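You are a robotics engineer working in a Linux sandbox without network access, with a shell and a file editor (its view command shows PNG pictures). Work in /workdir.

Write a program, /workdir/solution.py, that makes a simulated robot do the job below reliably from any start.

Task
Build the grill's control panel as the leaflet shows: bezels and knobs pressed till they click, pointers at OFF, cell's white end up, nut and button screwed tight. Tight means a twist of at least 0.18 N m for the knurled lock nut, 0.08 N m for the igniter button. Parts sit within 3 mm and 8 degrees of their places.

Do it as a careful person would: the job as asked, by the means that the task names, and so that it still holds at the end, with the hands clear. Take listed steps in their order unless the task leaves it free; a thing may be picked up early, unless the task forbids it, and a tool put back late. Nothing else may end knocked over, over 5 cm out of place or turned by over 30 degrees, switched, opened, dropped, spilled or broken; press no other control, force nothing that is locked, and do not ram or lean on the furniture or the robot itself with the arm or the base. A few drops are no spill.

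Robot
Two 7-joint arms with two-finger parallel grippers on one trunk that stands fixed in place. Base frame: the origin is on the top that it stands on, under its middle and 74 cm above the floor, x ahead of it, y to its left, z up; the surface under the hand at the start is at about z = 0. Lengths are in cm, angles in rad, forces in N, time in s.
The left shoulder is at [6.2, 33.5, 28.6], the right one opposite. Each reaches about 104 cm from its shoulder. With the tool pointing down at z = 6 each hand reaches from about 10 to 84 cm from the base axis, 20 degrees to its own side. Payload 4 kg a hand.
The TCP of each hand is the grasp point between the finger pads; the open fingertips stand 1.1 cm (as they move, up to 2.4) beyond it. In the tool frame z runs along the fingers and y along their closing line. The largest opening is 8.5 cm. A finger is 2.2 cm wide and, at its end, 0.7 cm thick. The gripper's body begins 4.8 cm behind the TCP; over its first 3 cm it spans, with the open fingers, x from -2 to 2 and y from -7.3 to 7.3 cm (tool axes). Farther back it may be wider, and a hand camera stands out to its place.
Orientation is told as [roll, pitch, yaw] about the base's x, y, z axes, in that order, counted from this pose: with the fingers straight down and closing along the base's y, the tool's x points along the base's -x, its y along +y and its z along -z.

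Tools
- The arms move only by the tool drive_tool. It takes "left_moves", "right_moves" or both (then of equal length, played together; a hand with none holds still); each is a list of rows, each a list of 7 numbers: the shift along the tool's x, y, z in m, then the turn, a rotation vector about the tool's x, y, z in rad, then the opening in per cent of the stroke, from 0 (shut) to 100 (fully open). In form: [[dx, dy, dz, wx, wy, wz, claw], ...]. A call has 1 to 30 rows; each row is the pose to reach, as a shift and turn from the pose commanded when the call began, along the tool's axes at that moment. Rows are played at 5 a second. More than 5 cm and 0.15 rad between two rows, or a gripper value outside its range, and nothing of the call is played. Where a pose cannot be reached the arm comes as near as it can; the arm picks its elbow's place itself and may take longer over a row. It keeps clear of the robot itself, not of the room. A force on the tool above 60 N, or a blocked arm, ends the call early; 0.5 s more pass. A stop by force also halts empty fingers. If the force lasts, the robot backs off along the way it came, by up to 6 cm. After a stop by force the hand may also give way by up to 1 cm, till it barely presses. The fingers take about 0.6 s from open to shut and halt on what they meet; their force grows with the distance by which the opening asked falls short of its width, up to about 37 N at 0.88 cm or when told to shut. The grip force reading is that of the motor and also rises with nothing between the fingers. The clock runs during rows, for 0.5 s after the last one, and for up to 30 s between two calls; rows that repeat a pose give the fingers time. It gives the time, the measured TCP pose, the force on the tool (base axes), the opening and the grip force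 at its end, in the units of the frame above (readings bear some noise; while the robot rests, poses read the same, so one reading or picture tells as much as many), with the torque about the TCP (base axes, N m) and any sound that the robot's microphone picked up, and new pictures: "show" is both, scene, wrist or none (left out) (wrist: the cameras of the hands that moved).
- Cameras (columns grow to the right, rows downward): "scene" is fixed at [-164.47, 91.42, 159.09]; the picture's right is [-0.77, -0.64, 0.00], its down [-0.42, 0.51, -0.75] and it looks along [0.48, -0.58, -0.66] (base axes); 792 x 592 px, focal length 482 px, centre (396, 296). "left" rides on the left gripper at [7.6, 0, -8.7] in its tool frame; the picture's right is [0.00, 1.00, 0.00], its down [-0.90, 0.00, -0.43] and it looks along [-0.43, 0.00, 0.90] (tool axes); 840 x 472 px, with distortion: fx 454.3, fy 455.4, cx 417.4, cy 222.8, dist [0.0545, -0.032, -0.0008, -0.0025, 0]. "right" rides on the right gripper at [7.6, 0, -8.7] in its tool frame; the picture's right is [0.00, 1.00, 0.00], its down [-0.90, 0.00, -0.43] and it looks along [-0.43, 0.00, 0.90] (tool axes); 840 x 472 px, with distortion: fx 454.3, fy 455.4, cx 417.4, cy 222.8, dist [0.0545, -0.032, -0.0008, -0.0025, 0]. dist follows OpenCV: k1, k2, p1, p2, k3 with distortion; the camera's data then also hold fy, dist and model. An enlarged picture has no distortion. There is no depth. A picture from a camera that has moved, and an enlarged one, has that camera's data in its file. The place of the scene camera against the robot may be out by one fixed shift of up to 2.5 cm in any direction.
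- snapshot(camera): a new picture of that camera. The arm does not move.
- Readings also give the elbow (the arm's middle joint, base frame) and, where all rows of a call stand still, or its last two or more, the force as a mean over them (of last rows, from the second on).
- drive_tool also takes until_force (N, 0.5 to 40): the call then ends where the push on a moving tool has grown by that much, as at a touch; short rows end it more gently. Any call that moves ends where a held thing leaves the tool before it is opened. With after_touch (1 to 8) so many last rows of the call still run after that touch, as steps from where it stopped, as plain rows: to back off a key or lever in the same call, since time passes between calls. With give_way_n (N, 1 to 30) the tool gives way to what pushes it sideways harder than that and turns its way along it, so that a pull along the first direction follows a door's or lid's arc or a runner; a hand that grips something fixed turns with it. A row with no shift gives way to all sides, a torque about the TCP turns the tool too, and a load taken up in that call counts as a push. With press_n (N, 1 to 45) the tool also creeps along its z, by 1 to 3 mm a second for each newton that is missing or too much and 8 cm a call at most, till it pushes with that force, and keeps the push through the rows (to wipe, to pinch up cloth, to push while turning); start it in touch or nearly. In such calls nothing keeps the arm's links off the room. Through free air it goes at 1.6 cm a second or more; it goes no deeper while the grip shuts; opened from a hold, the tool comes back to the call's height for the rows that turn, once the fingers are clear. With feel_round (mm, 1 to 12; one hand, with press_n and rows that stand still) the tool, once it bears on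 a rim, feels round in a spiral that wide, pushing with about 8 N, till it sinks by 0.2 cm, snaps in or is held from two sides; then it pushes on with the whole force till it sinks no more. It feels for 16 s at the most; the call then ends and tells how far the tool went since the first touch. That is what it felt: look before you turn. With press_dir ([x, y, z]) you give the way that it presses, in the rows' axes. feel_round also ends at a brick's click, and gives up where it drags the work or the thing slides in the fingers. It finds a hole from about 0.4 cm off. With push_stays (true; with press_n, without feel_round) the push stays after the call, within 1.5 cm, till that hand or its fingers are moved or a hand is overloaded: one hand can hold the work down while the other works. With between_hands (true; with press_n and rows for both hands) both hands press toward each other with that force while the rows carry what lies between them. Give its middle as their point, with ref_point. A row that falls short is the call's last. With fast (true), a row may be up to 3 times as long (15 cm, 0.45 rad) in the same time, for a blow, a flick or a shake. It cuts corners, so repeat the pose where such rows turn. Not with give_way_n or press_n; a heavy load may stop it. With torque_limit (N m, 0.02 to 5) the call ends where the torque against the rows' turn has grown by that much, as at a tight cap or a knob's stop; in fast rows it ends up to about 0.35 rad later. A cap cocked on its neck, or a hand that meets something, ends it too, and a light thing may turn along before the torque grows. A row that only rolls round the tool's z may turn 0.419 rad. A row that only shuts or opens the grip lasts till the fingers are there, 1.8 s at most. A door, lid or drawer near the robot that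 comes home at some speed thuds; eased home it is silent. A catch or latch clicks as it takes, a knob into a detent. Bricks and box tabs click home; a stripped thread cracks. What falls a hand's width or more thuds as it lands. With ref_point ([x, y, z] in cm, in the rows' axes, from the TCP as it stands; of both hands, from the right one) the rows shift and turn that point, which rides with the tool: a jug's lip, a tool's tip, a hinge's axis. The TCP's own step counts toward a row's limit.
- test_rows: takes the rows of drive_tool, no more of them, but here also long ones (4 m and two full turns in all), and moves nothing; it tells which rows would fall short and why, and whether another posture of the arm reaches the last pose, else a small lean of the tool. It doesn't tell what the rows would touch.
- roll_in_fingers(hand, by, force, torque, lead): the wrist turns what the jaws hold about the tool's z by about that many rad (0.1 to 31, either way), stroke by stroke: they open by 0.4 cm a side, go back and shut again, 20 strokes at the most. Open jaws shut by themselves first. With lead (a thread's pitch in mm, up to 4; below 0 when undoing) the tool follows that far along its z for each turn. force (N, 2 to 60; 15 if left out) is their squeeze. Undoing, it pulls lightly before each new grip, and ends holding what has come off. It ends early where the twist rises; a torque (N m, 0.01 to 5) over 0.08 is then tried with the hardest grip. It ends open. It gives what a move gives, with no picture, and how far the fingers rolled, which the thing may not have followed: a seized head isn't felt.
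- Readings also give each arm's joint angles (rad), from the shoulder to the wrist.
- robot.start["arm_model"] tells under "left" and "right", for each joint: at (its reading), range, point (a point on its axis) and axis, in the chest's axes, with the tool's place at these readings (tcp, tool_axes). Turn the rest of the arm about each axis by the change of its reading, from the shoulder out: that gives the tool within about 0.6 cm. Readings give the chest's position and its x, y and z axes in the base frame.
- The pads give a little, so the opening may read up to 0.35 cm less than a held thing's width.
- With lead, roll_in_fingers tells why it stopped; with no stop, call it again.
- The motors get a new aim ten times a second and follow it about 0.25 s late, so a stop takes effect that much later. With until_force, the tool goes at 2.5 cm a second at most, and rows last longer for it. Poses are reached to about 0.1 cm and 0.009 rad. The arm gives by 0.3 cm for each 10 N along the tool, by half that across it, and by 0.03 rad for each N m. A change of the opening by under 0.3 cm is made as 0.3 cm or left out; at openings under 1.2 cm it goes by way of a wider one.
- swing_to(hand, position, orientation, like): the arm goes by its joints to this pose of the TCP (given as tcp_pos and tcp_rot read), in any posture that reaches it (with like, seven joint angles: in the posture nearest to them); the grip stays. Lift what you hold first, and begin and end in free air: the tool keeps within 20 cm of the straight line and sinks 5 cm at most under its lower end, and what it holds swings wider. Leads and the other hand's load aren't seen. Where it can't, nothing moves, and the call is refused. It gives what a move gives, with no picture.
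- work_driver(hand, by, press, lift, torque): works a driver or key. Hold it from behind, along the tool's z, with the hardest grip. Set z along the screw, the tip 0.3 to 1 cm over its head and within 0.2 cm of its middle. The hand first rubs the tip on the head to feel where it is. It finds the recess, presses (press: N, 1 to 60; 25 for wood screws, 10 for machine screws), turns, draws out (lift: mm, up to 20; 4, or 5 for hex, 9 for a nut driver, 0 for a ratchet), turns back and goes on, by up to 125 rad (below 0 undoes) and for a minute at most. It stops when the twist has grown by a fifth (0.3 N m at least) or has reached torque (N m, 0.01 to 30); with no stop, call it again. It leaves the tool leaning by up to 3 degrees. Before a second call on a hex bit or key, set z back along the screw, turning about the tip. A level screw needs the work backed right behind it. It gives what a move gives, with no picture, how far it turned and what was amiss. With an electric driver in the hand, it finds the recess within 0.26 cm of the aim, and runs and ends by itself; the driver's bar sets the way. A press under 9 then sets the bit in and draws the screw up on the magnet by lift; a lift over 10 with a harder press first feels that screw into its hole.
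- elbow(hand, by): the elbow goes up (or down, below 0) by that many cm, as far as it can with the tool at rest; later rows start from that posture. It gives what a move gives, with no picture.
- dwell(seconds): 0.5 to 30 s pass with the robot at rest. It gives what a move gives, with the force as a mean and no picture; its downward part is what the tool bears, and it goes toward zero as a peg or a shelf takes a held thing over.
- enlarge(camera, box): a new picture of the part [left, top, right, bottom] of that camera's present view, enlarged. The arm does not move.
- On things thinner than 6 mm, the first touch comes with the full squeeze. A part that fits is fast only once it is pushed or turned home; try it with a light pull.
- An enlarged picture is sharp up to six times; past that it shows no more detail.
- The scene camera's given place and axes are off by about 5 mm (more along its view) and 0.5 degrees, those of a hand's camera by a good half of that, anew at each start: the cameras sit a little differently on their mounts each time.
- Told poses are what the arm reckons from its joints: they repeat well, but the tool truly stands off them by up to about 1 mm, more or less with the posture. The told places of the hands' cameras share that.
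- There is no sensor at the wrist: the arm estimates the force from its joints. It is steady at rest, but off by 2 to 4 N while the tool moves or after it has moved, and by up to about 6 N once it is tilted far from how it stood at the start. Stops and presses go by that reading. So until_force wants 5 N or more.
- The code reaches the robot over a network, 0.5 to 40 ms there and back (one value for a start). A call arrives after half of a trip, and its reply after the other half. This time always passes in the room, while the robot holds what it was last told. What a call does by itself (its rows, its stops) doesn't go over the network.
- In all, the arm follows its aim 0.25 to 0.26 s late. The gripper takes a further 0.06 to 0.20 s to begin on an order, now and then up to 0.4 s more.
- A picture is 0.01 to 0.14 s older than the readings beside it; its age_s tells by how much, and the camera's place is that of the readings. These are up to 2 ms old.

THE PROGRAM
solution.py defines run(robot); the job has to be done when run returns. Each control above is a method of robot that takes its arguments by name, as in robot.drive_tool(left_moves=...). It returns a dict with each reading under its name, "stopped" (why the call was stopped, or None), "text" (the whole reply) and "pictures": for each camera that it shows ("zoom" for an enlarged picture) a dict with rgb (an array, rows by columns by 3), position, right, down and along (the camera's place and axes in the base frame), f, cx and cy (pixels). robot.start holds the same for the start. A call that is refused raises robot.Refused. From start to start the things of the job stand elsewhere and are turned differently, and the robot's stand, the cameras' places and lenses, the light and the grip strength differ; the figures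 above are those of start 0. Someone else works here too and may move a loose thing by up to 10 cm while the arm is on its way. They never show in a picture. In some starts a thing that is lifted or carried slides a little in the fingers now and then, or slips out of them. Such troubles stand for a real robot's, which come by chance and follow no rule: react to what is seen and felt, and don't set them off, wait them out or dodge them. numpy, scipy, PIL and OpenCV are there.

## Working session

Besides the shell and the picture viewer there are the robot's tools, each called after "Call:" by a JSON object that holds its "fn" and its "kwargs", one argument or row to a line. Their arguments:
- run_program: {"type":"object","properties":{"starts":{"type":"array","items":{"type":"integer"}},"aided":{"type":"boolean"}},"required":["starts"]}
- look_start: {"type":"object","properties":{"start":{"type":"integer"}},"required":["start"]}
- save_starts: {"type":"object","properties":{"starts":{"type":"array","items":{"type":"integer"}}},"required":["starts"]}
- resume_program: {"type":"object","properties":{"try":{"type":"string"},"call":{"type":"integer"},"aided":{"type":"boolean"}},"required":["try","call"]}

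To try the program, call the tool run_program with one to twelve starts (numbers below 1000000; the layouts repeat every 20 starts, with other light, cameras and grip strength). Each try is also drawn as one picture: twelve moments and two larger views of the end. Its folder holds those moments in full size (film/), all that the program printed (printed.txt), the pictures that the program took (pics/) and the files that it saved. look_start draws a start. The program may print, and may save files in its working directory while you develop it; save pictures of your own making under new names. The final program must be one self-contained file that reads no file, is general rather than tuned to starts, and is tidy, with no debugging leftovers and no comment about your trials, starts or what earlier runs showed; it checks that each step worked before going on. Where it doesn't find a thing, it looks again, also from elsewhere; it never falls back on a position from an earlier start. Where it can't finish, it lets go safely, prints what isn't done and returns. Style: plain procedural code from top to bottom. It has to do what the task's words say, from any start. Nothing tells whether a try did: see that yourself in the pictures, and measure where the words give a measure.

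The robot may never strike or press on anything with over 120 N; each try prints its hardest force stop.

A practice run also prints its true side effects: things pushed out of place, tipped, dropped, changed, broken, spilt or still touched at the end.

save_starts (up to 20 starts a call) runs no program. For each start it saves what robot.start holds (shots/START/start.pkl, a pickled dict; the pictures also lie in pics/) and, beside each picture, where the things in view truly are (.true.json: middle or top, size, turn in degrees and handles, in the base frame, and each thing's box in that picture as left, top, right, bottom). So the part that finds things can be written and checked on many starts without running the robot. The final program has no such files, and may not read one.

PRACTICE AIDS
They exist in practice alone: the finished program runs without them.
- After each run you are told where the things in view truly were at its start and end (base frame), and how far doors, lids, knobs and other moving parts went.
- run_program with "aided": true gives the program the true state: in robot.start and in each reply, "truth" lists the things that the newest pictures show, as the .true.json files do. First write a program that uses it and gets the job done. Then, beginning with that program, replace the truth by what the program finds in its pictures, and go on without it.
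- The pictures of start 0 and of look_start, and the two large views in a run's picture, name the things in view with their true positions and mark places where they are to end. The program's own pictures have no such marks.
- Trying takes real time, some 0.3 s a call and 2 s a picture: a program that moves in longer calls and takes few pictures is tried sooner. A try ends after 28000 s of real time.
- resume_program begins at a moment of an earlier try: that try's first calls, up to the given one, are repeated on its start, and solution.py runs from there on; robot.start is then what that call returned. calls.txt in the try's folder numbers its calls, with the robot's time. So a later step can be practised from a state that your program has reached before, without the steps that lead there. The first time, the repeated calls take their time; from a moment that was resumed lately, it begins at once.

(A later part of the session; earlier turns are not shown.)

```bash
cd /workdir && cat src/c_parts.py src/d_vision.py
```

```text
# ---------------------------------------------------------------- the things
# Each thing is described in its own frame: z up from its foot, x toward the far side once it is built in.
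# The jig and the panel have their origin on the igniter's axis.
# A point of an outline is (x, y, z) and the edge's direction there.

def ring(radius, z, count=12, x=0.0, y=0.0):
    a = np.arange(count) * TAU / count
    return np.column_stack([x + radius * np.cos(a), y + radius * np.sin(a), z + 0 * a, -np.sin(a), np.cos(a), 0 * a])


def stroke(start, end, count=8):
    start, along = np.array(start, float), np.subtract(end, start)
    return np.hstack([start + np.linspace(0, 1, count)[:, None] * along, np.tile(along / np.linalg.norm(along), (count, 1))])


def oblong(half_x, half_y, z, count=8):
    a, b = 0.8 * half_x, 0.8 * half_y
    return np.vstack([stroke((s * half_x, -b, z), (s * half_x, b, z), count) for s in (-1, 1)]
                     + [stroke((-a, s * half_y, z), (a, s * half_y, z), count) for s in (-1, 1)])


def joined(*outlines):
    return np.vstack(outlines)


def solid(colour, bottom, top, size, top_size=None, at=(0, 0, 0), axes=np.eye(3)):
    """A round piece where the size is a radius, a block where it is two half widths; without a colour, a hollow."""
    return colour, bottom, top, np.atleast_1d(size), np.atleast_1d(top_size or size), np.array(at), axes


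def material(shape, points):
    """For each point the number of the piece that it lies in, or 0."""
    found = np.zeros(points.shape[:-1], int)
    for number, (colour, bottom, top, size, top_size, at, axes) in enumerate(shape, 1):
        local = (points - at) @ axes
        up = (local[..., 2:] - bottom) / (top - bottom)
        across = np.abs(local[..., :2]) if len(size) == 2 else np.linalg.norm(local[..., :2], axis=-1, keepdims=True)
        found[((up > 0) & (up < 1) & (across < size + up * (top_size - size))).all(-1)] = number if colour else 0
    return found


def edges_of(shape, eye):
    """The edges of a shape, hidden ones included, with the sides of its round pieces as they show from the eye."""
    edges = []
    for _, bottom, top, size, top_size, at, axes in shape:
        if len(size) == 2:
            corners = np.array([(-1, -1), (-1, 1), (1, 1), (1, -1)])
            lines = [((*size * a, z), (*size * b, z)) for a, b in zip(corners, np.roll(corners, 1, 0)) for z in (bottom, top)]
            rings = []
        else:
            x, y, z = (eye - at) @ axes
            graze = math.acos(np.clip((size + (top_size - size) * (z - bottom) / (top - bottom))[0] / math.hypot(x, y), -1, 1))
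            corners, lines = [heading(math.atan2(y, x) + side * graze) for side in (-1, 1)], []
            rings = [ring(radius, z, int(8 + 16 * radius)) for radius, z in ((size[0], bottom), (top_size[0], top))]
        lines += [((*size * corner, bottom), (*top_size * corner, top)) for corner in corners]
        piece = joined(*rings, *[stroke(a, b, int(2 + min(math.dist(a, b) / 0.3, 70)))[1:-1] for a, b in lines])
        edges.append(np.hstack([piece[:, :3] @ axes.T + at, piece[:, 3:] @ axes.T]))
    return np.vstack(edges)


ROW_X = 2.9
ROW_Y = (18.5, 8.5, -8.5, -18.5)
ROW = [(ROW_X, y) for y in ROW_Y]

# A thing is known by its marks: a colour, where it shows, and the share of those points that is enough.
# The first list does not depend on how the thing is turned, the second does.
MARKS = {
    'hole': ([('dark', ring(0.2, 3.2, 6), 1), ('undark', ring(0.75, 3.2), 1), ('grey', ring(0.75, 3.2), 0.8)], []),
    'jig': ([('orange', joined(ring(1.7, 2.6), ring(2.3, 2.6)), 0.5), ('plain', ring(0.6, 1.8), 0.6),
             ('grey', ring(3.0, 3.2, 24), 0.2)],
            [('orange', oblong(1.65, 2.27, 2.6, 4), 0.9), ('grey', stroke((ROW_X, -7, 3.2), (ROW_X, 7, 3.2)), 1),
             ('plain', stroke((ROW_X + 2, -7, 2), (ROW_X + 2, 7, 2)), 0.7),
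             ('dark', joined(*[ring(0.15, 3.2, 4, ROW_X, y) for y in ROW_Y[1:3]]), 1)]),
    'panel': ([('grey', ring(1.6, 1.5), 1), ('plain', ring(0.5, 1.4), 1), ('grey', ring(2.3, 1.5), 1)],
              [('plain', joined(*[ring(1.1, 1.4, 8, ROW_X, y) for y in ROW_Y[1:3]]), 1),
               ('grey', joined(*[ring(2.1, 1.5, 8, ROW_X, y) for y in ROW_Y[1:3]]), 1),
               ('grey', stroke((ROW_X, -5, 1.5), (ROW_X, 5, 1.5)), 1)]),
    'valve': ([('brass', ring(1.05, 3.2), 0.7), ('pale', ring(0.6, 4.0), 0.7),
               ('brass', stroke((0, 0, 5.2), (0, 0, 6.3), 3), 0.9)],
              [('brass', stroke((1.7, 0, 2.4), (3.3, 0, 2.4), 5), 1),
               ('wood', joined(*[stroke((2.2, y, 2.4), (3.4, y, 2.4), 3) for y in (-1.1, 1.1)]), 0.8)]),
    'module': ([('black', ring(0.4, 7.4, 6), 1), ('grey', ring(1.25, 4.8), 1), ('plain', ring(3.6, 2.4), 0.6)],
               [('grey', oblong(1.15, 1.75, 4.8, 4), 1), ('plain', oblong(1.8, 2.4, 4.8, 4), 0.9)]),
    'nut': ([('grey', ring(1.38, 0.9), 1), ('plain', ring(0.45, 0.5, 6), 1), ('plain', ring(2.2, 0.5), 1)], []),
    'cell': ([('white', ring(0.4, 5.0, 6), 1), ('green', stroke((0, 0, 0.3), (0, 0, 2), 4), 0.6),
              ('plain', ring(1.3, 5.0), 0.7)], []),
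    'button': ([('red', ring(0.6, 2.5, 6), 1), ('dark', ring(1.3, 1.7), 0.8), ('plain', ring(2.2, 1.0), 0.8)], []),
    'bezel': ([('grey', ring(1.5, 0.6), 1), ('plain', ring(0.5, 0.3, 6), 1), ('plain', ring(3.4, 0.6), 1),
               ('grey', ring(2.15, 0.7), 1)], []),
    'knob': ([('pale', joined(ring(0.3, 3.2, 6), ring(1.5, 3.2)), 0.85), ('orange', ring(1.3, 3.2, 32), 0.035),
              ('plain', ring(3.0, 2.0), 0.8)],
             [('orange', stroke((0.8, 0, 3.2), (1.6, 0, 3.2), 4), 0.9)]),
}

# The shapes by whose edges things are measured.
SHAPES = {
    'jig': [solid('grey', 1.2, 3.2, (1.0, 20.6), at=(ROW_X, 0, 0)), solid('orange', 1.2, 2.6, (1.85, 2.5)),
            solid(None, 1.2, 2.6, (1.45, 2.05))] + [solid(None, 1.9, 3.2, 0.45, at=(x, y, 0)) for x, y in ROW],
    'panel': [solid('grey', 1.2, 1.5, (5.5, 24.4), at=(ROW_X, 0, 0)), solid('grey', 1.2, 3.3, (0.15, 24.4), at=(8.25, 0, 0)),
              solid(None, 1.2, 1.5, 1.17)] + [solid(None, 1.2, 1.5, 1.65, at=(x, y, 0)) for x, y in ROW],
    'valve': [solid('brass', 0, 1.2, (0.15, 1.08), at=(x, 0, 0)) for x in (-1.17, 1.17)]
             + [solid('brass', 1.2, 3.36, (1.32, 1.08)), solid('pale', 3.36, 4.11, 0.76), solid('brass', 4.11, 6.4, 0.39)]
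             + [solid('brass', *piece, at=(0, 0, 2.27), axes=turned(0, TAU / 4))
                for piece in ((1.32, 2.65, 0.44), (2.65, 3.25, 0.49), (3.25, 3.75, 0.49, 0.19))],
    'module': [solid('grey', 0, 4.73, (1.39, 2.0)), solid('grey', 4.73, 7.36, 1.05), solid(None, 2.8, 7.36, 0.81)],
    'nut': [solid('grey', 0, 0.97, 1.67), solid(None, 0, 0.97, 1.11)],
    'cell': [solid('green', 0, 3.64, 0.69), solid('white', 3.64, 4.83, 0.69), solid('white', 4.83, 5.0, 0.23)],
    'button': [solid('dark', 0, 1.7, 1.4), solid('dark', 1.7, 1.95, 1.4, 1.23), solid('red', 1.95, 2.33, 0.93)],
    'bezel': [solid('grey', 0, 0.33, 1.6), solid('grey', 0.33, 1.28, 2.86, 2.57), solid(None, 0.7, 1.28, 2.15, 2.5),
              solid(None, 0, 0.7, 1.09)],
    'knob': [solid('grey', 0, 0.87, 2.24, 2.2), solid('dark', 0.87, 2.41, 2.2), solid('grey', 2.41, 3.14, 2.08, 1.84)],
}

# The room that a thing takes, as upright posts (x, y, top, radius).
BULK = {
    'jig': [(ROW_X, y, top, radius) for top, radius in ((1.2, 5.3), (3.2, 1.0)) for y in np.arange(-20.0, 20.1)]
           + [(x, y, 6.0, 1.25) for x in np.arange(-0.4, 6.3, 1.1) for y in (-22.9, 22.9)]
           + [(ROW_X, y, 7.3, 0.3) for y in (-22.9, 22.9)] + [(0, y, 2.6, 2.0) for y in (-0.7, 0.7)],
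    'panel': [(ROW_X, y, 1.5, 5.5) for y in np.arange(-20.0, 20.1, 2)] + [(8.25, y, 3.3, 0.2) for y in np.arange(-24.0, 24.1)],
    'valve': [(0, 0, 3.4, 1.6), (0, 0, 6.4, 0.5), (2.8, 0, 2.9, 1.0)],
    'module': [(0, -0.7, 4.8, 1.7), (0, 0.7, 4.8, 1.7), (0, 0, 7.4, 1.05)],
    'nut': [(0, 0, 1.0, 1.7)],
    'cell': [(0, 0, 5.0, 0.7)],
    'button': [(0, 0, 2.5, 1.45)],
    'bezel': [(0, 0, 1.3, 2.9)],
    'knob': [(0, 0, 3.2, 2.25)],
}

# The parts in the leaflet's order.
#   seats: where they go, in the jig's frame
#   entry: the height over the seat at which it can first touch      rest: how high it may stay after a light push
#   grip: width, height of the fingertips, x       faces: the tool's yaws against the part, if it has flat faces
#   handle: a round place to take it by when it is only moved aside
#   keyed: the turns at which it fits, if it is not the same all round
QUARTERS = (TAU / 4, 3 * TAU / 4)
PARTS = {
    'valve': dict(seats=ROW, z=2.0, entry=1.4, rest=0.25, grip=(2.2, 1.55, 0), faces=(0, math.pi),
                  handle=(0.75, 4.6, 0), keyed=(0,)),
    'module': dict(seats=[(0, 0)], z=1.2, entry=2.1, rest=0.3, grip=(2.8, 2.6, 0), faces=QUARTERS,
                   handle=(2.05, 5.4, 0), keyed=(0, math.pi)),
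    'panel': dict(seats=[(0, 0)], z=4.8, entry=3.9, rest=0.3, grip=(0.3, 1.75, 8.25), faces=QUARTERS, keyed=(0,)),
    'nut': dict(seats=[(0, 0)], z=6.3, entry=2.3, rest=1.1, grip=(3.35, 0.22, 0)),
    'cell': dict(seats=[(0, 0)], z=4.0, entry=4.6, rest=1.4, grip=(1.4, 3.8, 0)),
    'button': dict(seats=[(0, 0)], z=7.65, entry=1.4, rest=0.85, grip=(2.85, 0.4, 0)),
    'bezel': dict(seats=ROW, z=5.92, entry=2.5, rest=0.3, grip=(5.7, 0.5, 0)),
    'knob': dict(seats=ROW, z=6.8, entry=1.6, rest=0.45, grip=(4.5, 1.2, 0), keyed=(0,)),
}


# ---------------------------------------------------------------- the pictures

def ramp(value, zero, one):
    return np.clip((value - zero) / (one - zero), 0, 1)


def hues(rgb):
    """Red over green, green over blue, and brightness, all as logarithms."""
    logs = np.log(cv2.GaussianBlur(rgb.astype(np.float32), (0, 0), 0.7) + 4)
    return np.dstack([logs[..., 0] - logs[..., 1], logs[..., 1] - logs[..., 2], logs.mean(2)])


def wood_hue(views):
    """The bench's colour as this camera shows it: the commonest brown in its pictures."""
    seen = np.concatenate([hues(view['rgb'])[:280:4, ::4].reshape(-1, 3) for view in views])
    brown = seen[(seen[:, 0] > 0.12) & (seen[:, 1] > 0.22) & (seen[:, 2] > 3.4)]
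    hue = np.median(brown, 0)
    for _ in range(3):
        hue = np.median(brown[np.abs(brown - hue)[:, :2].max(1) < 0.08], 0)
    return hue


def colours(view):
    """How much each pixel looks like each material, judged against the bench's wood."""
    if 'colours' not in view:
        a, b, light = np.moveaxis(hues(view['rgb']) - world['wood'][view['hand']], 2, 0)
        bleached, reddish = -1.35 * a - 1.89 * b, 0.81 * a - 0.58 * b
        grey = ramp(bleached, 0.3, 0.6) * ramp(np.abs(reddish), 0.18, 0.09)
        green = ramp(reddish, -0.12, -0.22) * ramp(a, -0.18, -0.3)
        maps = {'grey': grey, 'white': grey * ramp(light, -0.3, 0.1), 'green': green,
                'plain': ramp(bleached, 0.6, 0.3) * ramp(np.abs(reddish), 0.25, 0.12),
                'wood': ramp(np.abs(bleached), 0.6, 0.3) * ramp(np.abs(reddish), 0.11, 0.06),
                'brass': ramp(reddish, -0.04, -0.1) * ramp(bleached, 0.75, 0.4) * (1 - green),
                'pale': ramp(bleached, 0.0, 0.5), 'orange': ramp(reddish, 0.04, 0.13), 'red': ramp(reddish, 0.3, 0.5),
                'dark': ramp(light, -0.1, -0.5), 'undark': ramp(light, -1.2, -0.6),
                'black': ramp(light, -0.8, -1.4)}
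        view['colours'] = {name: (255 * image).astype(np.uint8) for name, image in maps.items()}
    return view['colours']


def as_view(picture, hand, tool, opening):
    view = {name: picture[name] for name in ('rgb', 'f', 'fy', 'cx', 'cy', 'dist')}
    return dict(view, hand=hand, tool=tool, opening=opening, position=np.array(picture['position'], float),
                axes=np.column_stack([picture['right'], picture['down'], picture['along']]).astype(float))


def look(robot, hand):
    picture = note(robot.snapshot(camera=hand))['pictures'][hand]
    TRUTH.update({(t['name'], tuple(t['centre'])): t for t in world['now'].get('truth', [])})  # dev
    return as_view(picture, hand, measured(hand), reading(hand, 'opening'))


def camera(view, mount=None):
    """The camera's place and axes, corrected by how it was found to sit on its mount."""
    mount = world['mount'][view['hand']] if mount is None else mount
    return view['position'] + view['axes'] @ mount[:3], view['axes'] @ Rotation.from_rotvec(mount[3:6]).as_matrix()


def project(view, points, mount=None):
    position, axes = camera(view, mount)
    seen = (points - position) @ axes
    depth = np.maximum(seen[..., 2], 1e-3)
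    x, y = seen[..., 0] / depth, seen[..., 1] / depth
    k1, k2, p1, p2 = view['dist'][:4]
    r2 = np.minimum(x * x + y * y, 2.0)
    gain = 1 + k1 * r2 + k2 * r2 * r2
    x, y = x * gain + 2 * p1 * x * y + p2 * (r2 + 2 * x * x), y * gain + p1 * (r2 + 2 * y * y) + 2 * p2 * x * y
    return np.stack([view['cx'] + view['f'] * x, view['cy'] + view['fy'] * y], -1)


def shown(view, pixels):
    """Whether these pixels lie in the picture and clear of the fingers."""
    u, v = pixels[..., 0], pixels[..., 1]
    height, width = view['rgb'].shape[:2]
    free = (v < view['cy'] + 34 + 3 * view['opening']) | (np.abs(u - view['cx']) < 16 * view['opening'])
    return free & (u > 2) & (u < width - 3) & (v > 2) & (v < height - 3)


def sample(image, pixels):
    flat = pixels.reshape(-1, 2).astype(np.float32)
    grid = np.resize(flat, (len(flat) // 1024 + 1, 1024, 2))
    values = cv2.remap(image, grid, None, cv2.INTER_LINEAR, borderMode=cv2.BORDER_REPLICATE)
    return values.reshape(-1, *image.shape[2:])[:len(flat)].reshape(pixels.shape[:-1] + image.shape[2:])


def spread(points, places):
    """The points of a thing for each of its places (x, y, z, yaw)."""
    x, y, z, yaw = np.moveaxis(np.asarray(places, float), -1, 0)[..., None]
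    c, s = np.cos(yaw), np.sin(yaw)
    return np.stack([x + c * points[:, 0] - s * points[:, 1], y + s * points[:, 0] + c * points[:, 1], z + points[:, 2]], -1)


def likeness(views, marks, places):
    """From 0 to 1, how well each place shows the marks, in the two views that show them best."""
    scores = np.zeros((len(views), len(places)), np.float32)
    for view, score in zip(views, scores):
        alive = np.flatnonzero(shown(view, project(view, places[:, :3] + [0, 0, marks[0][1][0, 2]])))
        product = np.ones(len(alive))
        for colour, points, enough in marks:
            pixels = project(view, spread(points, places[alive]))
            visible = shown(view, pixels)
            share = (sample(colours(view)[colour], pixels) * visible).sum(1) / np.maximum(visible.sum(1), 0.5 * len(points))
            product = product * np.minimum(share / 255 / enough, 1) * (0.9 + 0.1 * share / 255)
            alive, product = alive[product > 0.02], product[product > 0.02]
        score[alive] = product ** (2 / len(marks))
    return np.sort(scores, 0)[-2:].mean(0)


def lattice(half, step, turns=(0.0,)):
    axis = np.arange(-half, half + step / 2, step)
    return np.stack(np.meshgrid(axis, axis, 0.0, turns, indexing='ij'), -1).reshape(-1, 4)


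def search(views, kind, middle, half, count):
    """The likeliest places of a kind of thing in a square round middle, best first, each with its likeness."""
    round_marks, turned_marks = MARKS[kind]
    places = lattice(half, 0.3) + [*middle[:3], 0.0]
    scores = likeness(views, round_marks, places)
    steps = [(lattice(0.6, 0.3, np.arange(0, TAU, 0.07)), 1.0), (lattice(0.3, 0.1, np.arange(-4, 5) * 0.03), 0.98)]
    found = []
    while len(found) < count and scores.max() > 0.1:
        place = places[scores.argmax()]
        scores[np.linalg.norm(places[:, :2] - place[:2], axis=1) < 2.5] = 0
        for shifts, share in steps if turned_marks else [(lattice(0.6, 0.1), 0.98)]:
            near = likeness(views, round_marks + turned_marks, place + shifts)
            place = place + (shifts[near.argmax()] if share == 1 else shifts[near >= share * near.max()].mean(0))
        found.append((float(near.max()), place))
    return sorted(found, key=lambda item: -item[0])


def softened(view):
    if 'soft' not in view:
        view['soft'] = cv2.GaussianBlur(np.sqrt(view['rgb'].astype(np.float32) / 255 + 0.01), (0, 0), 0.7)
    return view['soft']


def edge_hits(view, pixels, across, span):
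    """For each pixel the nearest strong edge within span pixels across its outline, and how clear an edge that is."""
    offsets, along = np.arange(-math.ceil(span) - 2, math.ceil(span) + 2.1, 0.5), across[:, None, ::-1] * [-1, 1]
    lines = [sample(softened(view), pixels[:, None] + offsets[:, None] * across[:, None] + k * along) for k in (-1.5, 0, 1.5)]
    profile = sum(lines) / 3
    slope = np.linalg.norm(profile[:, 4:] - profile[:, :-4], axis=2)
    before, at, after, offsets = slope[:, :-2], slope[:, 1:-1], slope[:, 2:], offsets[3:-3]
    peaks = at * (at >= before) * (at >= after)
    best = np.arange(len(pixels)), np.argmax(peaks * np.exp(-(offsets / span) ** 2), 1)
    bend = np.minimum(before - 2 * at + after, -1e-9)
    offset = offsets[best[1]] + 0.25 * np.clip((before - after)[best] / bend[best], -1, 1)
    askew = np.linalg.norm(lines[2] - lines[0], axis=2)[:, 3:-3][best]
    return pixels + offset[:, None] * across, peaks[best] ** 2 / (peaks[best] ** 2 + askew ** 2 + 0.02 ** 2)


def visible_edges(view, kind, where, without=None):
    """The edges of a thing in the frame `where` that neither it, the fingers nor the built things hide."""
    eye, tip = camera(view)[0], fingertip(view['opening'])
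    edges = edges_of(SHAPES[kind], into(where, eye))
    points = out_of(where, edges[:, :3])
    rays = (eye - points) / np.linalg.norm(eye - points, axis=1, keepdims=True)
    way = points[:, None] + (0.06 + 0.03 * np.arange(50) ** 1.45)[:, None] * rays[:, None]
    fingers = [solid('dark', tip - 9, tip, (1.15, 2.0), at=(0, side * (view['opening'] / 2 + 1.97), 0)) for side in (-1, 1)]
    hiders = [(SHAPES[kind], where), (fingers, tool_frame(view['tool']))]
    hiders += [(SHAPES[thing['kind']], place_frame(thing['place'])) for thing in world['things']
               if thing['built'] and thing is not without and thing['kind'] != kind]
    clear = shown(view, project(view, points)) | (np.abs(into(hiders[1][1], points)[:, 1]) < view['opening'] / 2 + 0.1)
    clear &= (np.abs(project(view, points) - [420, 236]) < [415, 231]).all(1)
    for shape, at in hiders:
        clear[clear] = ~material(shape, into(at, way[clear])).any(1)
    return edges[clear]


def trials(*halves):
    """A lattice of changes (shift, turn) with these half widths."""
    steps = (0.1, 0.1, 0.1, 0.05, 0.05, 0.05)
    axes = [np.arange(-round(half / step), round(half / step) + 1) * step for half, step in zip(halves, steps)]
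    return np.stack(np.meshgrid(*axes, indexing='ij'), -1).reshape(-1, 6)


def fit_edges(view, edges, where, pivot, changes, doubt):
    """Lays the edges on the picture, starting with the best of these changes about the pivot.

    Gives the share of the edges that the picture then bears out, and the thing's frame."""
    def changed(changes):
        return pivot @ frame(changes[..., :3], Rotation.from_rotvec(changes[..., 3:]).as_matrix()) @ np.linalg.inv(pivot) @ where

    def pixels(changes, along=0.0):
        return project(view, out_of(changed(changes), edges[:, :3] + along * edges[:, 3:]))

    def normals(change):
        along = pixels(change, 0.01) - pixels(change)
        return along[:, ::-1] * [-1, 1] / (np.linalg.norm(along, axis=1, keepdims=True) + 1e-9)

    if len(edges) < 12:
        return 0.0, where
    scale = view['f'] / np.linalg.norm(out_of(where, edges[:, :3]).mean(0) - view['position'])
    aside, scores = max(1.2, 0.05 * scale) * normals(np.zeros(6)), []
    for some in np.array_split(changes, len(changes) // 400 + 1):
        at = pixels(some)
        slope = np.linalg.norm(sample(softened(view), at + aside) - sample(softened(view), at - aside), axis=-1)
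        scores += list((slope / (slope + 0.08)).mean(1))
    change, stiffness = changes[np.argmax(scores)].copy(), np.diag((0.15 / (np.array(doubt) + 1e-4)) ** 2)
    for reach in (0.13, 0.1, 0.07):
        across = normals(change)
        hits, sharp = edge_hits(view, pixels(change), across, max(1.5, reach * scale))
        for _ in range(3):
            miss, *nudged = ((pixels(change + 1e-4 * np.eye(7, 6, -1)) - hits) * across).sum(-1) / scale
            slopes = (np.array(nudged) - miss) / 1e-4
            weight = sharp / (1 + (miss / (0.5 * reach)) ** 2) ** 2
            change -= np.linalg.solve(slopes * weight @ slopes.T + stiffness, slopes @ (weight * miss) + stiffness @ change)
    return float((sharp * (np.abs(miss) < max(0.05, 1 / scale))).mean()), changed(change)


def pointer_turn(view, where):
    """How far a knob's pointer stands from the x axis of this frame, or None if it does not show."""
    turns = np.arange(-180, 180) * TAU / 360
    strips = [joined(*[stroke((0.65, y, 3.19), (1.65, y, 3.19)) for y in ys]) for ys in ((-0.1, 0, 0.1), (-0.27, 0.27))]
    a, b, _ = np.moveaxis(hues(view['rgb']) - world['wood'][view['hand']], 2, 0)
    pointer, flanks = (sample(1.3 * a + 0.3 * b, project(view, out_of(where, spread(strip, np.outer(turns, [0, 0, 0, 1])))))
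                       for strip in strips)
    contrast = pointer.mean(1) - flanks.mean(1)
    near = wrap(turns - turns[contrast.argmax()])
    weights = np.maximum(contrast - 0.5 * contrast.max(), 0) * (np.abs(near) < 0.3)
    view['pointer'] = contrast.max()  # dev
    return wrap(turns[contrast.argmax()] + weights @ near / weights.sum()) if contrast.max() > 0.08 else None


def place_of(where):
    return np.array([*where[:3, 3], math.atan2(where[1, 0], where[0, 0])])


def fit_place(view, kind, place, half, without=None):
    """The place within half of this one at which a thing's edges fit the picture best, and their share that does."""
    where, turn = place_frame(place), 0.25 * ('faces' in PARTS[kind])
    share, where = fit_edges(view, visible_edges(view, kind, where, without), where, where,
                             trials(half, half, 0, 0, 0, turn), (2, 2, 0, 0, 0, turn))
    share, where = fit_edges(view, visible_edges(view, kind, where, without), where, where,
                             np.zeros((1, 6)), (2, 2, 0, 0, 0, turn))
    turn = pointer_turn(view, where) if kind == 'knob' else 0.0
    return (0.0, place) if turn is None else (share, place_of(where) + [0, 0, 0, turn])


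def measure(view, kind, guess, half):
    """The exact place of the thing that one close view shows near guess, or None."""
    likeness, place = (search([view], kind, guess, half, 1) + [(0.0, guess)])[0]
    starts = [guess] + [place + [0, 0, 0, turn] for turn in (np.arange(0, TAU, 0.5) if kind == 'valve' else [0])]
    fits = [fit_place(view, kind, start, 0.5 if 'faces' in PARTS[kind] else 1.2) for start in starts]
    share, place = max(fits, key=lambda fit: fit[0] + 0.07 * (fit is fits[0]))
    view['last'] = (likeness, share)  # dev
    return place if share > 0.33 else None


def stereo_points(view, others):
    """Points that stand clear of the bench, found by matching one view against its neighbours height by height."""
    def flat(view):
        lens = np.array([[view['f'], 0, view['cx']], [0, view['fy'], view['cy']], [0, 0, 1]])
        small = lens / [[3], [3], [1]]
        size = (view['rgb'].shape[1] // 3, view['rgb'].shape[0] // 3)
        pixels = np.dstack(cv2.initUndistortRectifyMap(lens, np.array(view['dist']), None, small, size, cv2.CV_32FC1))
        image = sample(np.log(cv2.GaussianBlur(view['rgb'].astype(np.float32), (0, 0), 1.6) + 10), pixels)
        position, axes = camera(view)
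        return image - cv2.blur(image, (9, 9)), shown(view, pixels).astype(np.float32), position, axes @ np.linalg.inv(small)

    def local(image):
        return cv2.blur(cv2.transform(image, np.ones((1, 3))), (7, 7))

    image, valid, position, rays = flat(view)
    others = [flat(other) for other in others]
    size, energy = valid.shape[::-1], local(image * image)
    heights = np.arange(0, 29, 0.4)
    match = np.zeros((len(heights), len(others), *valid.shape), np.float32)
    for k, z in enumerate(heights):
        for j, (image2, valid2, position2, rays2) in enumerate(others):
            warp = np.linalg.inv(rays2) @ (rays + np.outer(position - position2, rays[2]) / (z - position[2]))
            moved, seen = (cv2.warpPerspective(a, warp, size, flags=cv2.INTER_LINEAR | cv2.WARP_INVERSE_MAP) for a in (image2, valid2))
            match[k, j] = 2 * local(image * moved) / (energy + local(moved * moved) + 0.002) * (cv2.blur(seen, (7, 7)) > 0.99)
    match = np.sort(match, 1)[:, -2:].mean(1)
    best = match.argmax(0)
    rival = np.where(np.abs(np.arange(len(heights))[:, None, None] - best) > 4, match, 0).max(0)
    v, u = np.nonzero((match.max(0) > np.maximum(0.6, rival + 0.15)) & (heights[best] > 1.5) & (cv2.blur(valid, (7, 7)) > 0.99))
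    directions = np.column_stack([u, v, np.ones(len(u))]) @ rays.T
    return position + directions * ((heights[best[v, u]] - position[2]) / directions[:, 2])[:, None]
```

```bash
cd /workdir && cat src/e_room.py src/f_survey.py
```

```text
# ---------------------------------------------------------------- room for the hands

def posts_of(thing):
    bulk = np.array(BULK[thing['kind']], float)
    return np.column_stack([spread(bulk, thing['place']), bulk[:, 3]])


def obstacles(without=None):
    return np.vstack([world['posts']] + [posts_of(thing) for thing in world['things'] if thing is not without])


def hand_balls(opening):
    """The hand, its camera and the wrist as balls (x, y, z, radius) in the tool's frame."""
    y, tip = opening / 2, fingertip(opening)
    half = [(x, y + 0.35, tip - back, 0.5) for x in (-0.7, 0.7) for back in (0.5, 1.7, 2.9)]
    half += [(0, y + 1.0, tip - 4.6, 1.4), (0, y + 1.9, tip - 5.4, 1.5), (0, 5.0, -8.0, 1.9)]
    half += [(x, y, -9.8, 1.6) for x, y in ((-3.2, 1.3), (-1.5, 3.2), (1.5, 3.2), (3.2, 1.3))]
    body = [(0, 0, -7, 2.2), (4.5, 0, -12, 3.0), (8.2, 0, -10, 3.2)] + [(0, 0, z, 5.0) for z in (-13, -18, -24, -WRIST)]
    return np.array(half + [(x, -y, z, radius) for x, y, z, radius in half] + body)


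def gaps(balls, pose, posts):
    """How far each ball of a hand at this pose is from the nearest post that reaches up to it."""
    centres = balls[:, :3] @ tool_axes(pose).T + pose[:3]
    posts = posts[(np.abs(posts[:, :2] - centres[-1, :2] / 2 - pose[:2] / 2).max(1) < 27)
                  & (posts[:, 2] > (centres[:, 2] - balls[:, 3]).min() - 0.05)]
    if not len(posts):
        return np.full(len(balls), 20.0)
    aside = cdist(centres[:, :2], posts[:, :2]) - posts[:, 3]
    above = np.maximum(centres[:, 2:] - posts[:, 2], 0)
    return np.where(above > 0, np.hypot(np.maximum(aside, 0), above), aside).min(1) - balls[:, 3]


def awkwardness(hand, poses, opening, posts):
    """A cost for working at these poses: for nearness to things and to the ends of the arm's reach."""
    balls, cost = hand_balls(opening), 0.0
    large = balls[:, 3] > 1
    for pose in poses:
        length = np.linalg.norm(wrist(hand, pose))
        to_stop = abs(wrap(twist(hand, pose)))
        heights = balls[large, :3] @ tool_axes(pose)[2] + pose[2] - balls[large, 3]
        if not 24.6 < length < 72 or to_stop < 0.25 or heights.min() < 0.7:
            return math.inf
        room = gaps(balls, pose, posts)
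        if room.min() < -0.4:
            return math.inf
        cost += 3 * (ramp(room[~large], 1.5, -0.4) ** 2).sum() + 20 * ramp(room[large].min(), 3.5, -0.4) ** 3
        cost += 2.5 * ramp(to_stop, 1.1, 0.25) + ramp(length, 27, 24.6) + 4 * ramp(length, 57, 72)
        cost += 3 * ramp(-SIDE[hand] * azimuth(hand, pose), 1.1, 1.7)
    return cost / len(poses)


def route(hand, start, goal, opening, load=None):
    """Poses from start to goal, crossing as low as the hand and its load pass clear of everything."""
    start, goal = np.array(start), wound(hand, goal)
    balls, posts = hand_balls(opening), obstacles(load and load['thing'])
    if load:
        radius = min(BULK[load['thing']['kind']][0][3], 3.0)
        balls = np.vstack([[*load['at'] - [0, 0, radius], radius], balls])
    balls[:, 2] += 1.5
    least = min(gaps(balls, start, posts).min(), gaps(balls, goal, posts).min(), 1.8) - 0.3
    for z in np.arange(max(start[2], goal[2]), 35, 2.0) if max(start[2], goal[2]) < 35 else [max(start[2], goal[2])]:
        poses = arc(hand, start, goal, z)
        if all(gaps(balls, pose, posts).min() > least for pose in in_steps(poses[0], poses[1:], 3.0)):
            break
    return poses + [goal]


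def in_reach(robot, hand, poses, opening):
    try:
        text = robot.test_rows(**rows_to(hand, poses, opening))['text']
    except robot.Refused as why:
        log('test refused', why)  # dev
        return False
    if 'every row is in reach' not in text: log('   test', hand, np.array(poses[-1]), text.split('(', 1)[-1][:70])  # dev
    return 'every row is in reach' in text


def rise(robot, hand):
    move(robot, hand, [raised(here(hand), max(0.0, 32 - here(hand)[2]))], world['opening'][hand])


def ready(robot, hand, goal=None):
    """Brings the hand high over the bench's middle, in the arm's plainest posture, twisted as the goal needs."""
    pose = np.array([43, 16 * SIDE[hand], 32, 0, 0], float)
    pose[3] = azimuth(hand, pose) + (math.pi if goal is None else np.clip(twist(hand, goal), 0.5, TAU - 0.5))
    rise(robot, hand)
    if not swing(robot, hand, pose):
        move(robot, hand, arc(hand, here(hand), pose, 32), world['opening'][hand])
        swing(robot, hand, pose)


def park(robot, hand):
    spot = wound(hand, [14, 62 * SIDE[hand], HIGH, -SIDE[hand] * TAU / 4, 0])
    rise(robot, hand)
    if here(hand)[0] > 48 or not swing(robot, hand, spot):
        ready(robot, hand)
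        swing(robot, hand, spot)
    world['working'] = None


def use(robot, hand, goal=None):
    """Makes this empty hand the working one, with the other out of its way and its joints set for the goal."""
    if world['working'] == OTHER[hand]:
        park(robot, OTHER[hand])
    far_round = goal is not None and abs(twist(hand, goal) - twist(hand, here(hand))) > 1.3
    if world['working'] != hand or far_round or abs(reading(hand, 'joint angles')[2]) > 0.45:
        ready(robot, hand, goal)
    world['working'] = hand


def straighten(robot, hand):
    """Lifts an elbow that has strayed to the side."""
    if abs(reading(hand, 'joint angles')[2]) > 0.45 and abs(here(hand)[4]) < 0.1:
        try:
            note(robot.elbow(hand=hand, by=12))
        except robot.Refused:
            pass


def travel(robot, hand, goal, opening, load=None):
    """Takes the hand over everything to the goal. False if it did not get there."""
    if not load:
        use(robot, hand, goal)
    way = route(hand, here(hand), goal, opening, load)
    if not (in_reach(robot, hand, way, opening) and move(robot, hand, way, opening)):
        return False
    straighten(robot, hand)
    if abs(reading(hand, 'joint angles')[2]) > 0.7: log('   posture', hand, here(hand), reading(hand, 'joint angles'))  # dev
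    return np.linalg.norm(here(hand)[:3] - goal[:3]) < 1.0 and np.abs(wrap(here(hand)[3:] - goal[3:])).max() < 0.1


# ---------------------------------------------------------------- looking the bench over

NEAR_STATIONS = [(20, 62, 0.15), (20, 52, 0.3), (20, 40, 0.445), (22, 24, 0.445), (24, 8, 0.445)]
FAR_STATIONS = [(-5, 60, 0.15), (-1, 48, 0.3), (0, 36, 0.445), (0, 21, 0.445), (0, 6, 0.445)]


def stations(hand, far=None):
    """Poses from which a hand's camera looks down on its half of the bench: the near row, or one at x = far."""
    row = NEAR_STATIONS if far is None else [(far + x, y, pitch) for x, y, pitch in FAR_STATIONS]
    return [np.array([x, y * SIDE[hand], HIGH - (0 if far is None else 3), SIDE[hand] * TAU / 4, pitch]) for x, y, pitch in row]


def look_from(robot, hand, poses):
    views = []
    for pose in poses:
        pose = wound(hand, pose)
        if views or not swing(robot, hand, pose):
            move(robot, hand, [raised(here(hand), max(0.0, pose[2] - here(hand)[2])), pose], FULL_OPENING)
        views.append(look(robot, hand))
    return views


def find_jig(views):
    found = search(views, 'jig', (28, 0, 0), 40, 6)
    log('jig', [(round(f[0], 2), np.round(f[1], 2).tolist()) for f in found[:2]])  # dev
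    return found[0][1] if found and found[0][0] > 0.7 else None


def calibrate(robot, hand, jig, views):
    """Finds how the camera sits on its mount, and where the jig is for this arm, from the manifold's holes."""
    holes = np.array([(x, y, 3.2) for x, y in ROW])
    spots = spread(np.array([(ROW_X, y, 0) for y in (-12, -8.5, 0, 8.5, 12)]), jig)
    x, y, _ = min(spots, key=lambda spot: abs(np.linalg.norm(spot[:2] - shoulder(hand)[:2]) - 44))
    views = list(views)
    for k, twist in enumerate(np.linspace(0.8, TAU - 0.8, 6)):
        pose = np.array([x, y, (19, 13)[k % 2], azimuth(hand, [x, y, 0, 0, 0]) + twist, 0])
        way = arc(hand, here(hand), pose, 32) + [pose] if k == 0 else [pose]
        if in_reach(robot, hand, way, FULL_OPENING) and move(robot, hand, way, FULL_OPENING):
            views.append(look(robot, hand))
            straighten(robot, hand)
    for half in (1.2, 0.3):
        sightings = []
        for view in views:
            for k, hole in enumerate(spread(holes, jig)):
                for likeness, place in search([view], 'hole', hole * [1, 1, 0], half, 1):
                    where = place_frame(place)
                    share, where = fit_edges(view, ring(0.45, 3.2, 24), where, where, trials(0.1, 0.1, 0, 0, 0, 0), (1, 1, 0, 0, 0, 0))
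                    if likeness > 0.6 and share > 0.3:
                        sightings.append((view, k, project(view, where[:3, 3] + [0, 0, 3.2])))
        if len(sightings) < 8:
            raise Unfinished('the ' + hand + ' camera could not be checked against the jig')

        def misses(guess):
            points = spread(holes, [*guess[6:8], 0, guess[8]])
            return np.concatenate([(project(view, points[k], guess[:6]) - pixel) / view['f']
                                   * min(25, np.linalg.norm(points[k] - view['position'])) for view, k, pixel in sightings]
                                  + [0.03 * guess[:3], 2 * guess[3:6]])

        guess = np.array([*world['mount'][hand], *jig[[0, 1, 3]]])
        for loss in ('soft_l1', 'cauchy'):
            guess = least_squares(misses, guess, loss=loss, f_scale=0.05).x
        world['mount'][hand], jig = guess[:6], np.array([*guess[6:8], 0, wrap(guess[8])])
    log('calibrated', hand, len(sightings), 'median miss', np.median(np.abs(misses(guess))), guess[:3], guess[3:6] * 1000, jig)  # dev
    return jig


def bare_bench(view):
    """The pixels that show plain bench."""
    light = cv2.morphologyEx(hues(view['rgb'])[..., 2], cv2.MORPH_CLOSE, np.ones((5, 5)))
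    rough = cv2.morphologyEx(cv2.GaussianBlur(light, (0, 0), 1.0), cv2.MORPH_GRADIENT, np.ones((5, 5)))
    patches, _ = ndimage.label((cv2.medianBlur(colours(view)['wood'], 5) > 200) & (rough < 0.2))
    large = (np.bincount(patches.ravel())[patches] > 4000) & (patches > 0)
    return cv2.erode(large.astype(np.uint8), np.ones((5, 5)))


def map_bench(views, jig):
    """Notes where the bench is bare, and whatever else stands on it or behind it, as posts."""
    corner = np.array([-20, -90, 0])
    cells = np.moveaxis(np.indices((110, 180, 29)), 0, -1) + corner
    clear, hit, votes = np.zeros(cells.shape[:3], bool), np.zeros(cells.shape[:3], bool), np.zeros(cells.shape[:3], int)
    for view in views:
        pixels = project(view, cells)
        clear |= (sample(bare_bench(view), pixels) > 0) & shown(view, pixels)
        others = sorted(views, key=lambda other: np.linalg.norm(other['position'] - view['position']))[1:7]
        index = np.round(stereo_points(view, others) - corner).astype(int)
        seen = np.zeros_like(hit)
        seen[tuple(index[((index >= 0) & (index < hit.shape)).all(1)].T)] = True
        hit |= seen
        votes += ndimage.binary_dilation(seen)
    low = cells[..., 2] < 7
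    solid = hit & (votes >= 2) & (low | ~clear)
    solid &= ndimage.binary_dilation((solid & low).any(2))[..., None]
    tops, bare, xy = (solid * cells[..., 2]).max(2).astype(float), clear[..., 0], cells[:, :, 0, :2]
    known = np.vstack([posts_of(thing) for thing in world['things']])
    apart = (cdist(xy.reshape(-1, 2), known[:, :2]) - known[:, 3]).min(1).reshape(tops.shape)
    tops[(apart < 2.5) & (tops < 11) | (apart < 1.0)] = 0
    # Stereo finds only some of a group of thin uprights, so the whole group counts as high as the highest.
    groups, count = ndimage.label(ndimage.binary_fill_holes((tops > 2) & (xy[..., 0] < jig[0] + 22)))
    highest = np.r_[0, ndimage.maximum(tops, groups, range(1, count + 1))][groups]
    tops = np.where(ndimage.binary_erosion(highest > 11), highest + 0.5, tops)
    # It also misses the tops of the leaflets, which lean back from where they begin to hide the bench.
    hidden = ndimage.binary_opening(~bare & (apart > 1.0) & (xy[..., 0] > jig[0] + 22), np.ones((7, 9)))
    tops = np.maximum(tops, ndimage.grey_dilation(np.minimum(1.45 * np.cumsum(hidden, 0), 27) * hidden, (1, 3)))
    wall = xy[bare.sum(1) > 10][:, 0, 0].max() + 1
    tops[xy[..., 0] >= wall] = 0
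    fixed = [(wall + 1, y, 200, 1.0) for y in range(-110, 110)] + [(0, 0, 70, 3.0), (0, 0, 8, 4.8)]
    fixed += [(*shoulder(hand)[:2], 36, 4.8) for hand in SIDE]
    world['posts'] = np.vstack([np.column_stack([xy[tops > 0], tops[tops > 0], np.zeros((tops > 0).sum())]), fixed])
    bench = ndimage.binary_closing(bare | (apart < 1.0), np.ones((8, 8)))
    world['bare'] = xy[ndimage.binary_erosion(bench, np.ones((9, 9)))].astype(float)
    log('wall', wall, 'posts', len(world['posts']))  # dev
    pickle.dump((tops, bare), open('map.pkl', 'wb'))  # dev


def loose(kind):
    return [thing for thing in world['things'] if thing['kind'] == kind and not thing['built']]


def missing(kind):
    return len(PARTS[kind]['seats']) - sum(thing['kind'] == kind for thing in world['things'])


def enter(kind, place):
    """Lists a part; what the map held there was the part itself."""
    thing, posts = dict(kind=kind, place=place, built=False, failures=0), world['posts']
    own = posts_of(thing)
    apart = (cdist(posts[:, :2], own[:, :2]) - own[:, 3]).min(1)
    world['posts'] = posts[(apart > 2.0) | (posts[:, 2] > own[:, 2].max() + 3) | (posts[:, 3] > 0)]
    world['things'].append(thing)


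def is_free(place):
    """Whether nothing known stands there."""
    taken = np.vstack([posts_of(thing) for thing in world['things']] + [world['posts'][world['posts'][:, 2] > 9]])
    return (np.linalg.norm(taken[:, :2] - place[:2], axis=1) > np.maximum(taken[:, 3] + 0.3, 0.8)).all()


def borne_out(views, kind, place):
    """The share of a thing's edges that the nearest views of this place show."""
    views = [view for view in views if shown(view, project(view, spread(ring(2, 2, 6), place))).all()]
    views = sorted(views, key=lambda view: np.linalg.norm(view['position'] - place[:3]))[:3]
    return np.mean(sorted(fit_place(view, kind, place, 0.5)[0] for view in views)[-2:] or [0.0])


def list_things(views, kinds, middle, half):
    """Adds the parts not yet known that the views show, the clearest first."""
    found = []
    for kind in filter(missing, kinds):
        for likeness, place in search(views, kind, middle, half, 20):
            false = any(kind == other and np.linalg.norm(place[:2] - spot) < 2 for other, spot in world['false'])
            if likeness > 0.3 and not false and (kind == 'panel' or is_free(place)):
                found.append((likeness + borne_out(views, kind, place), kind, place))
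    for score, kind, place in sorted(found, key=lambda item: -item[0]):
        if score > 0.95 and missing(kind) and (kind == 'panel' or is_free(place)):
            enter(kind, place)
            log('found', kind, score, place, versus_truth(kind, place))  # dev
    world['dbg'] = found  # dev


def survey(robot):
    """Finds the jig, the parts and all that is in the way, and calibrates both hand cameras."""
    views = {}
    for hand in SIDE:
        x, y, _, yaw, _ = here(hand)
        move(robot, hand, [[min(x, 40), y, 38, yaw, 0], [32, 0.4 * y + 24 * SIDE[hand], HIGH, yaw, 0]], FULL_OPENING)
        swing(robot, hand, wound(hand, [32, 45 * SIDE[hand], HIGH, SIDE[hand] * TAU / 4, 0]))
    for shift in (0, 9):
        for hand in SIDE:
            views[hand] = views.get(hand, []) + look_from(robot, hand, [pose + [shift, 0, 0, 0, 0] for pose in stations(hand)])
            world['wood'][hand] = wood_hue(views[hand])
            park(robot, hand)
        jig = find_jig(views['left'] + views['right'])
        if jig is not None:
            break
    else:
        raise Unfinished('the jig was not found')
    world['far'] = min(jig[0] + 27, 54)
    for hand in SIDE:
        views[hand] += look_from(robot, hand, stations(hand, world['far']))
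        ready(robot, hand)
        world['jig'][hand] = calibrate(robot, hand, jig, views[hand])
        park(robot, hand)
    views = views['left'] + views['right']
    world['things'].append(dict(kind='jig', place=world['jig']['left'], built=True))
    list_things(views, ['panel'], (32, jig[1], 0), 62)
    map_bench(views, jig)
    list_things(views, PARTS, (32, jig[1], 0), 62)


def look_again(robot, kind, near=None):
    """Looks for a missing part: round where it was last known, or else over the whole bench from new places."""
    for shift in ((0, 0, 0, 0, 0), (5, 6, -3, 0, 0), (-5, -6, -3, 0, 0))[:3 if near is None else 1]:
        for hand in sorted(SIDE, key=lambda hand: -SIDE[hand] * (1 if near is None else near[1])):
            poses = [pose + shift for pose in stations(hand) + stations(hand, world['far'] - max(shift[0], 0))[::-1]]
            poses = [pose for pose in poses if near is None or np.linalg.norm(pose[:2] - near[:2] - [0, 6 * SIDE[hand]]) < 32]
            if poses and missing(kind):
                use(robot, hand)
                rise(robot, hand)
                views = look_from(robot, hand, poses)
                for view in views: save('again_' + kind, view, kind=kind, things=[dict(t) for t in world['things']])  # dev
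                list_things(views, [kind], (32, world['jig'][hand][1], 0), 62)
                ready(robot, hand)
```

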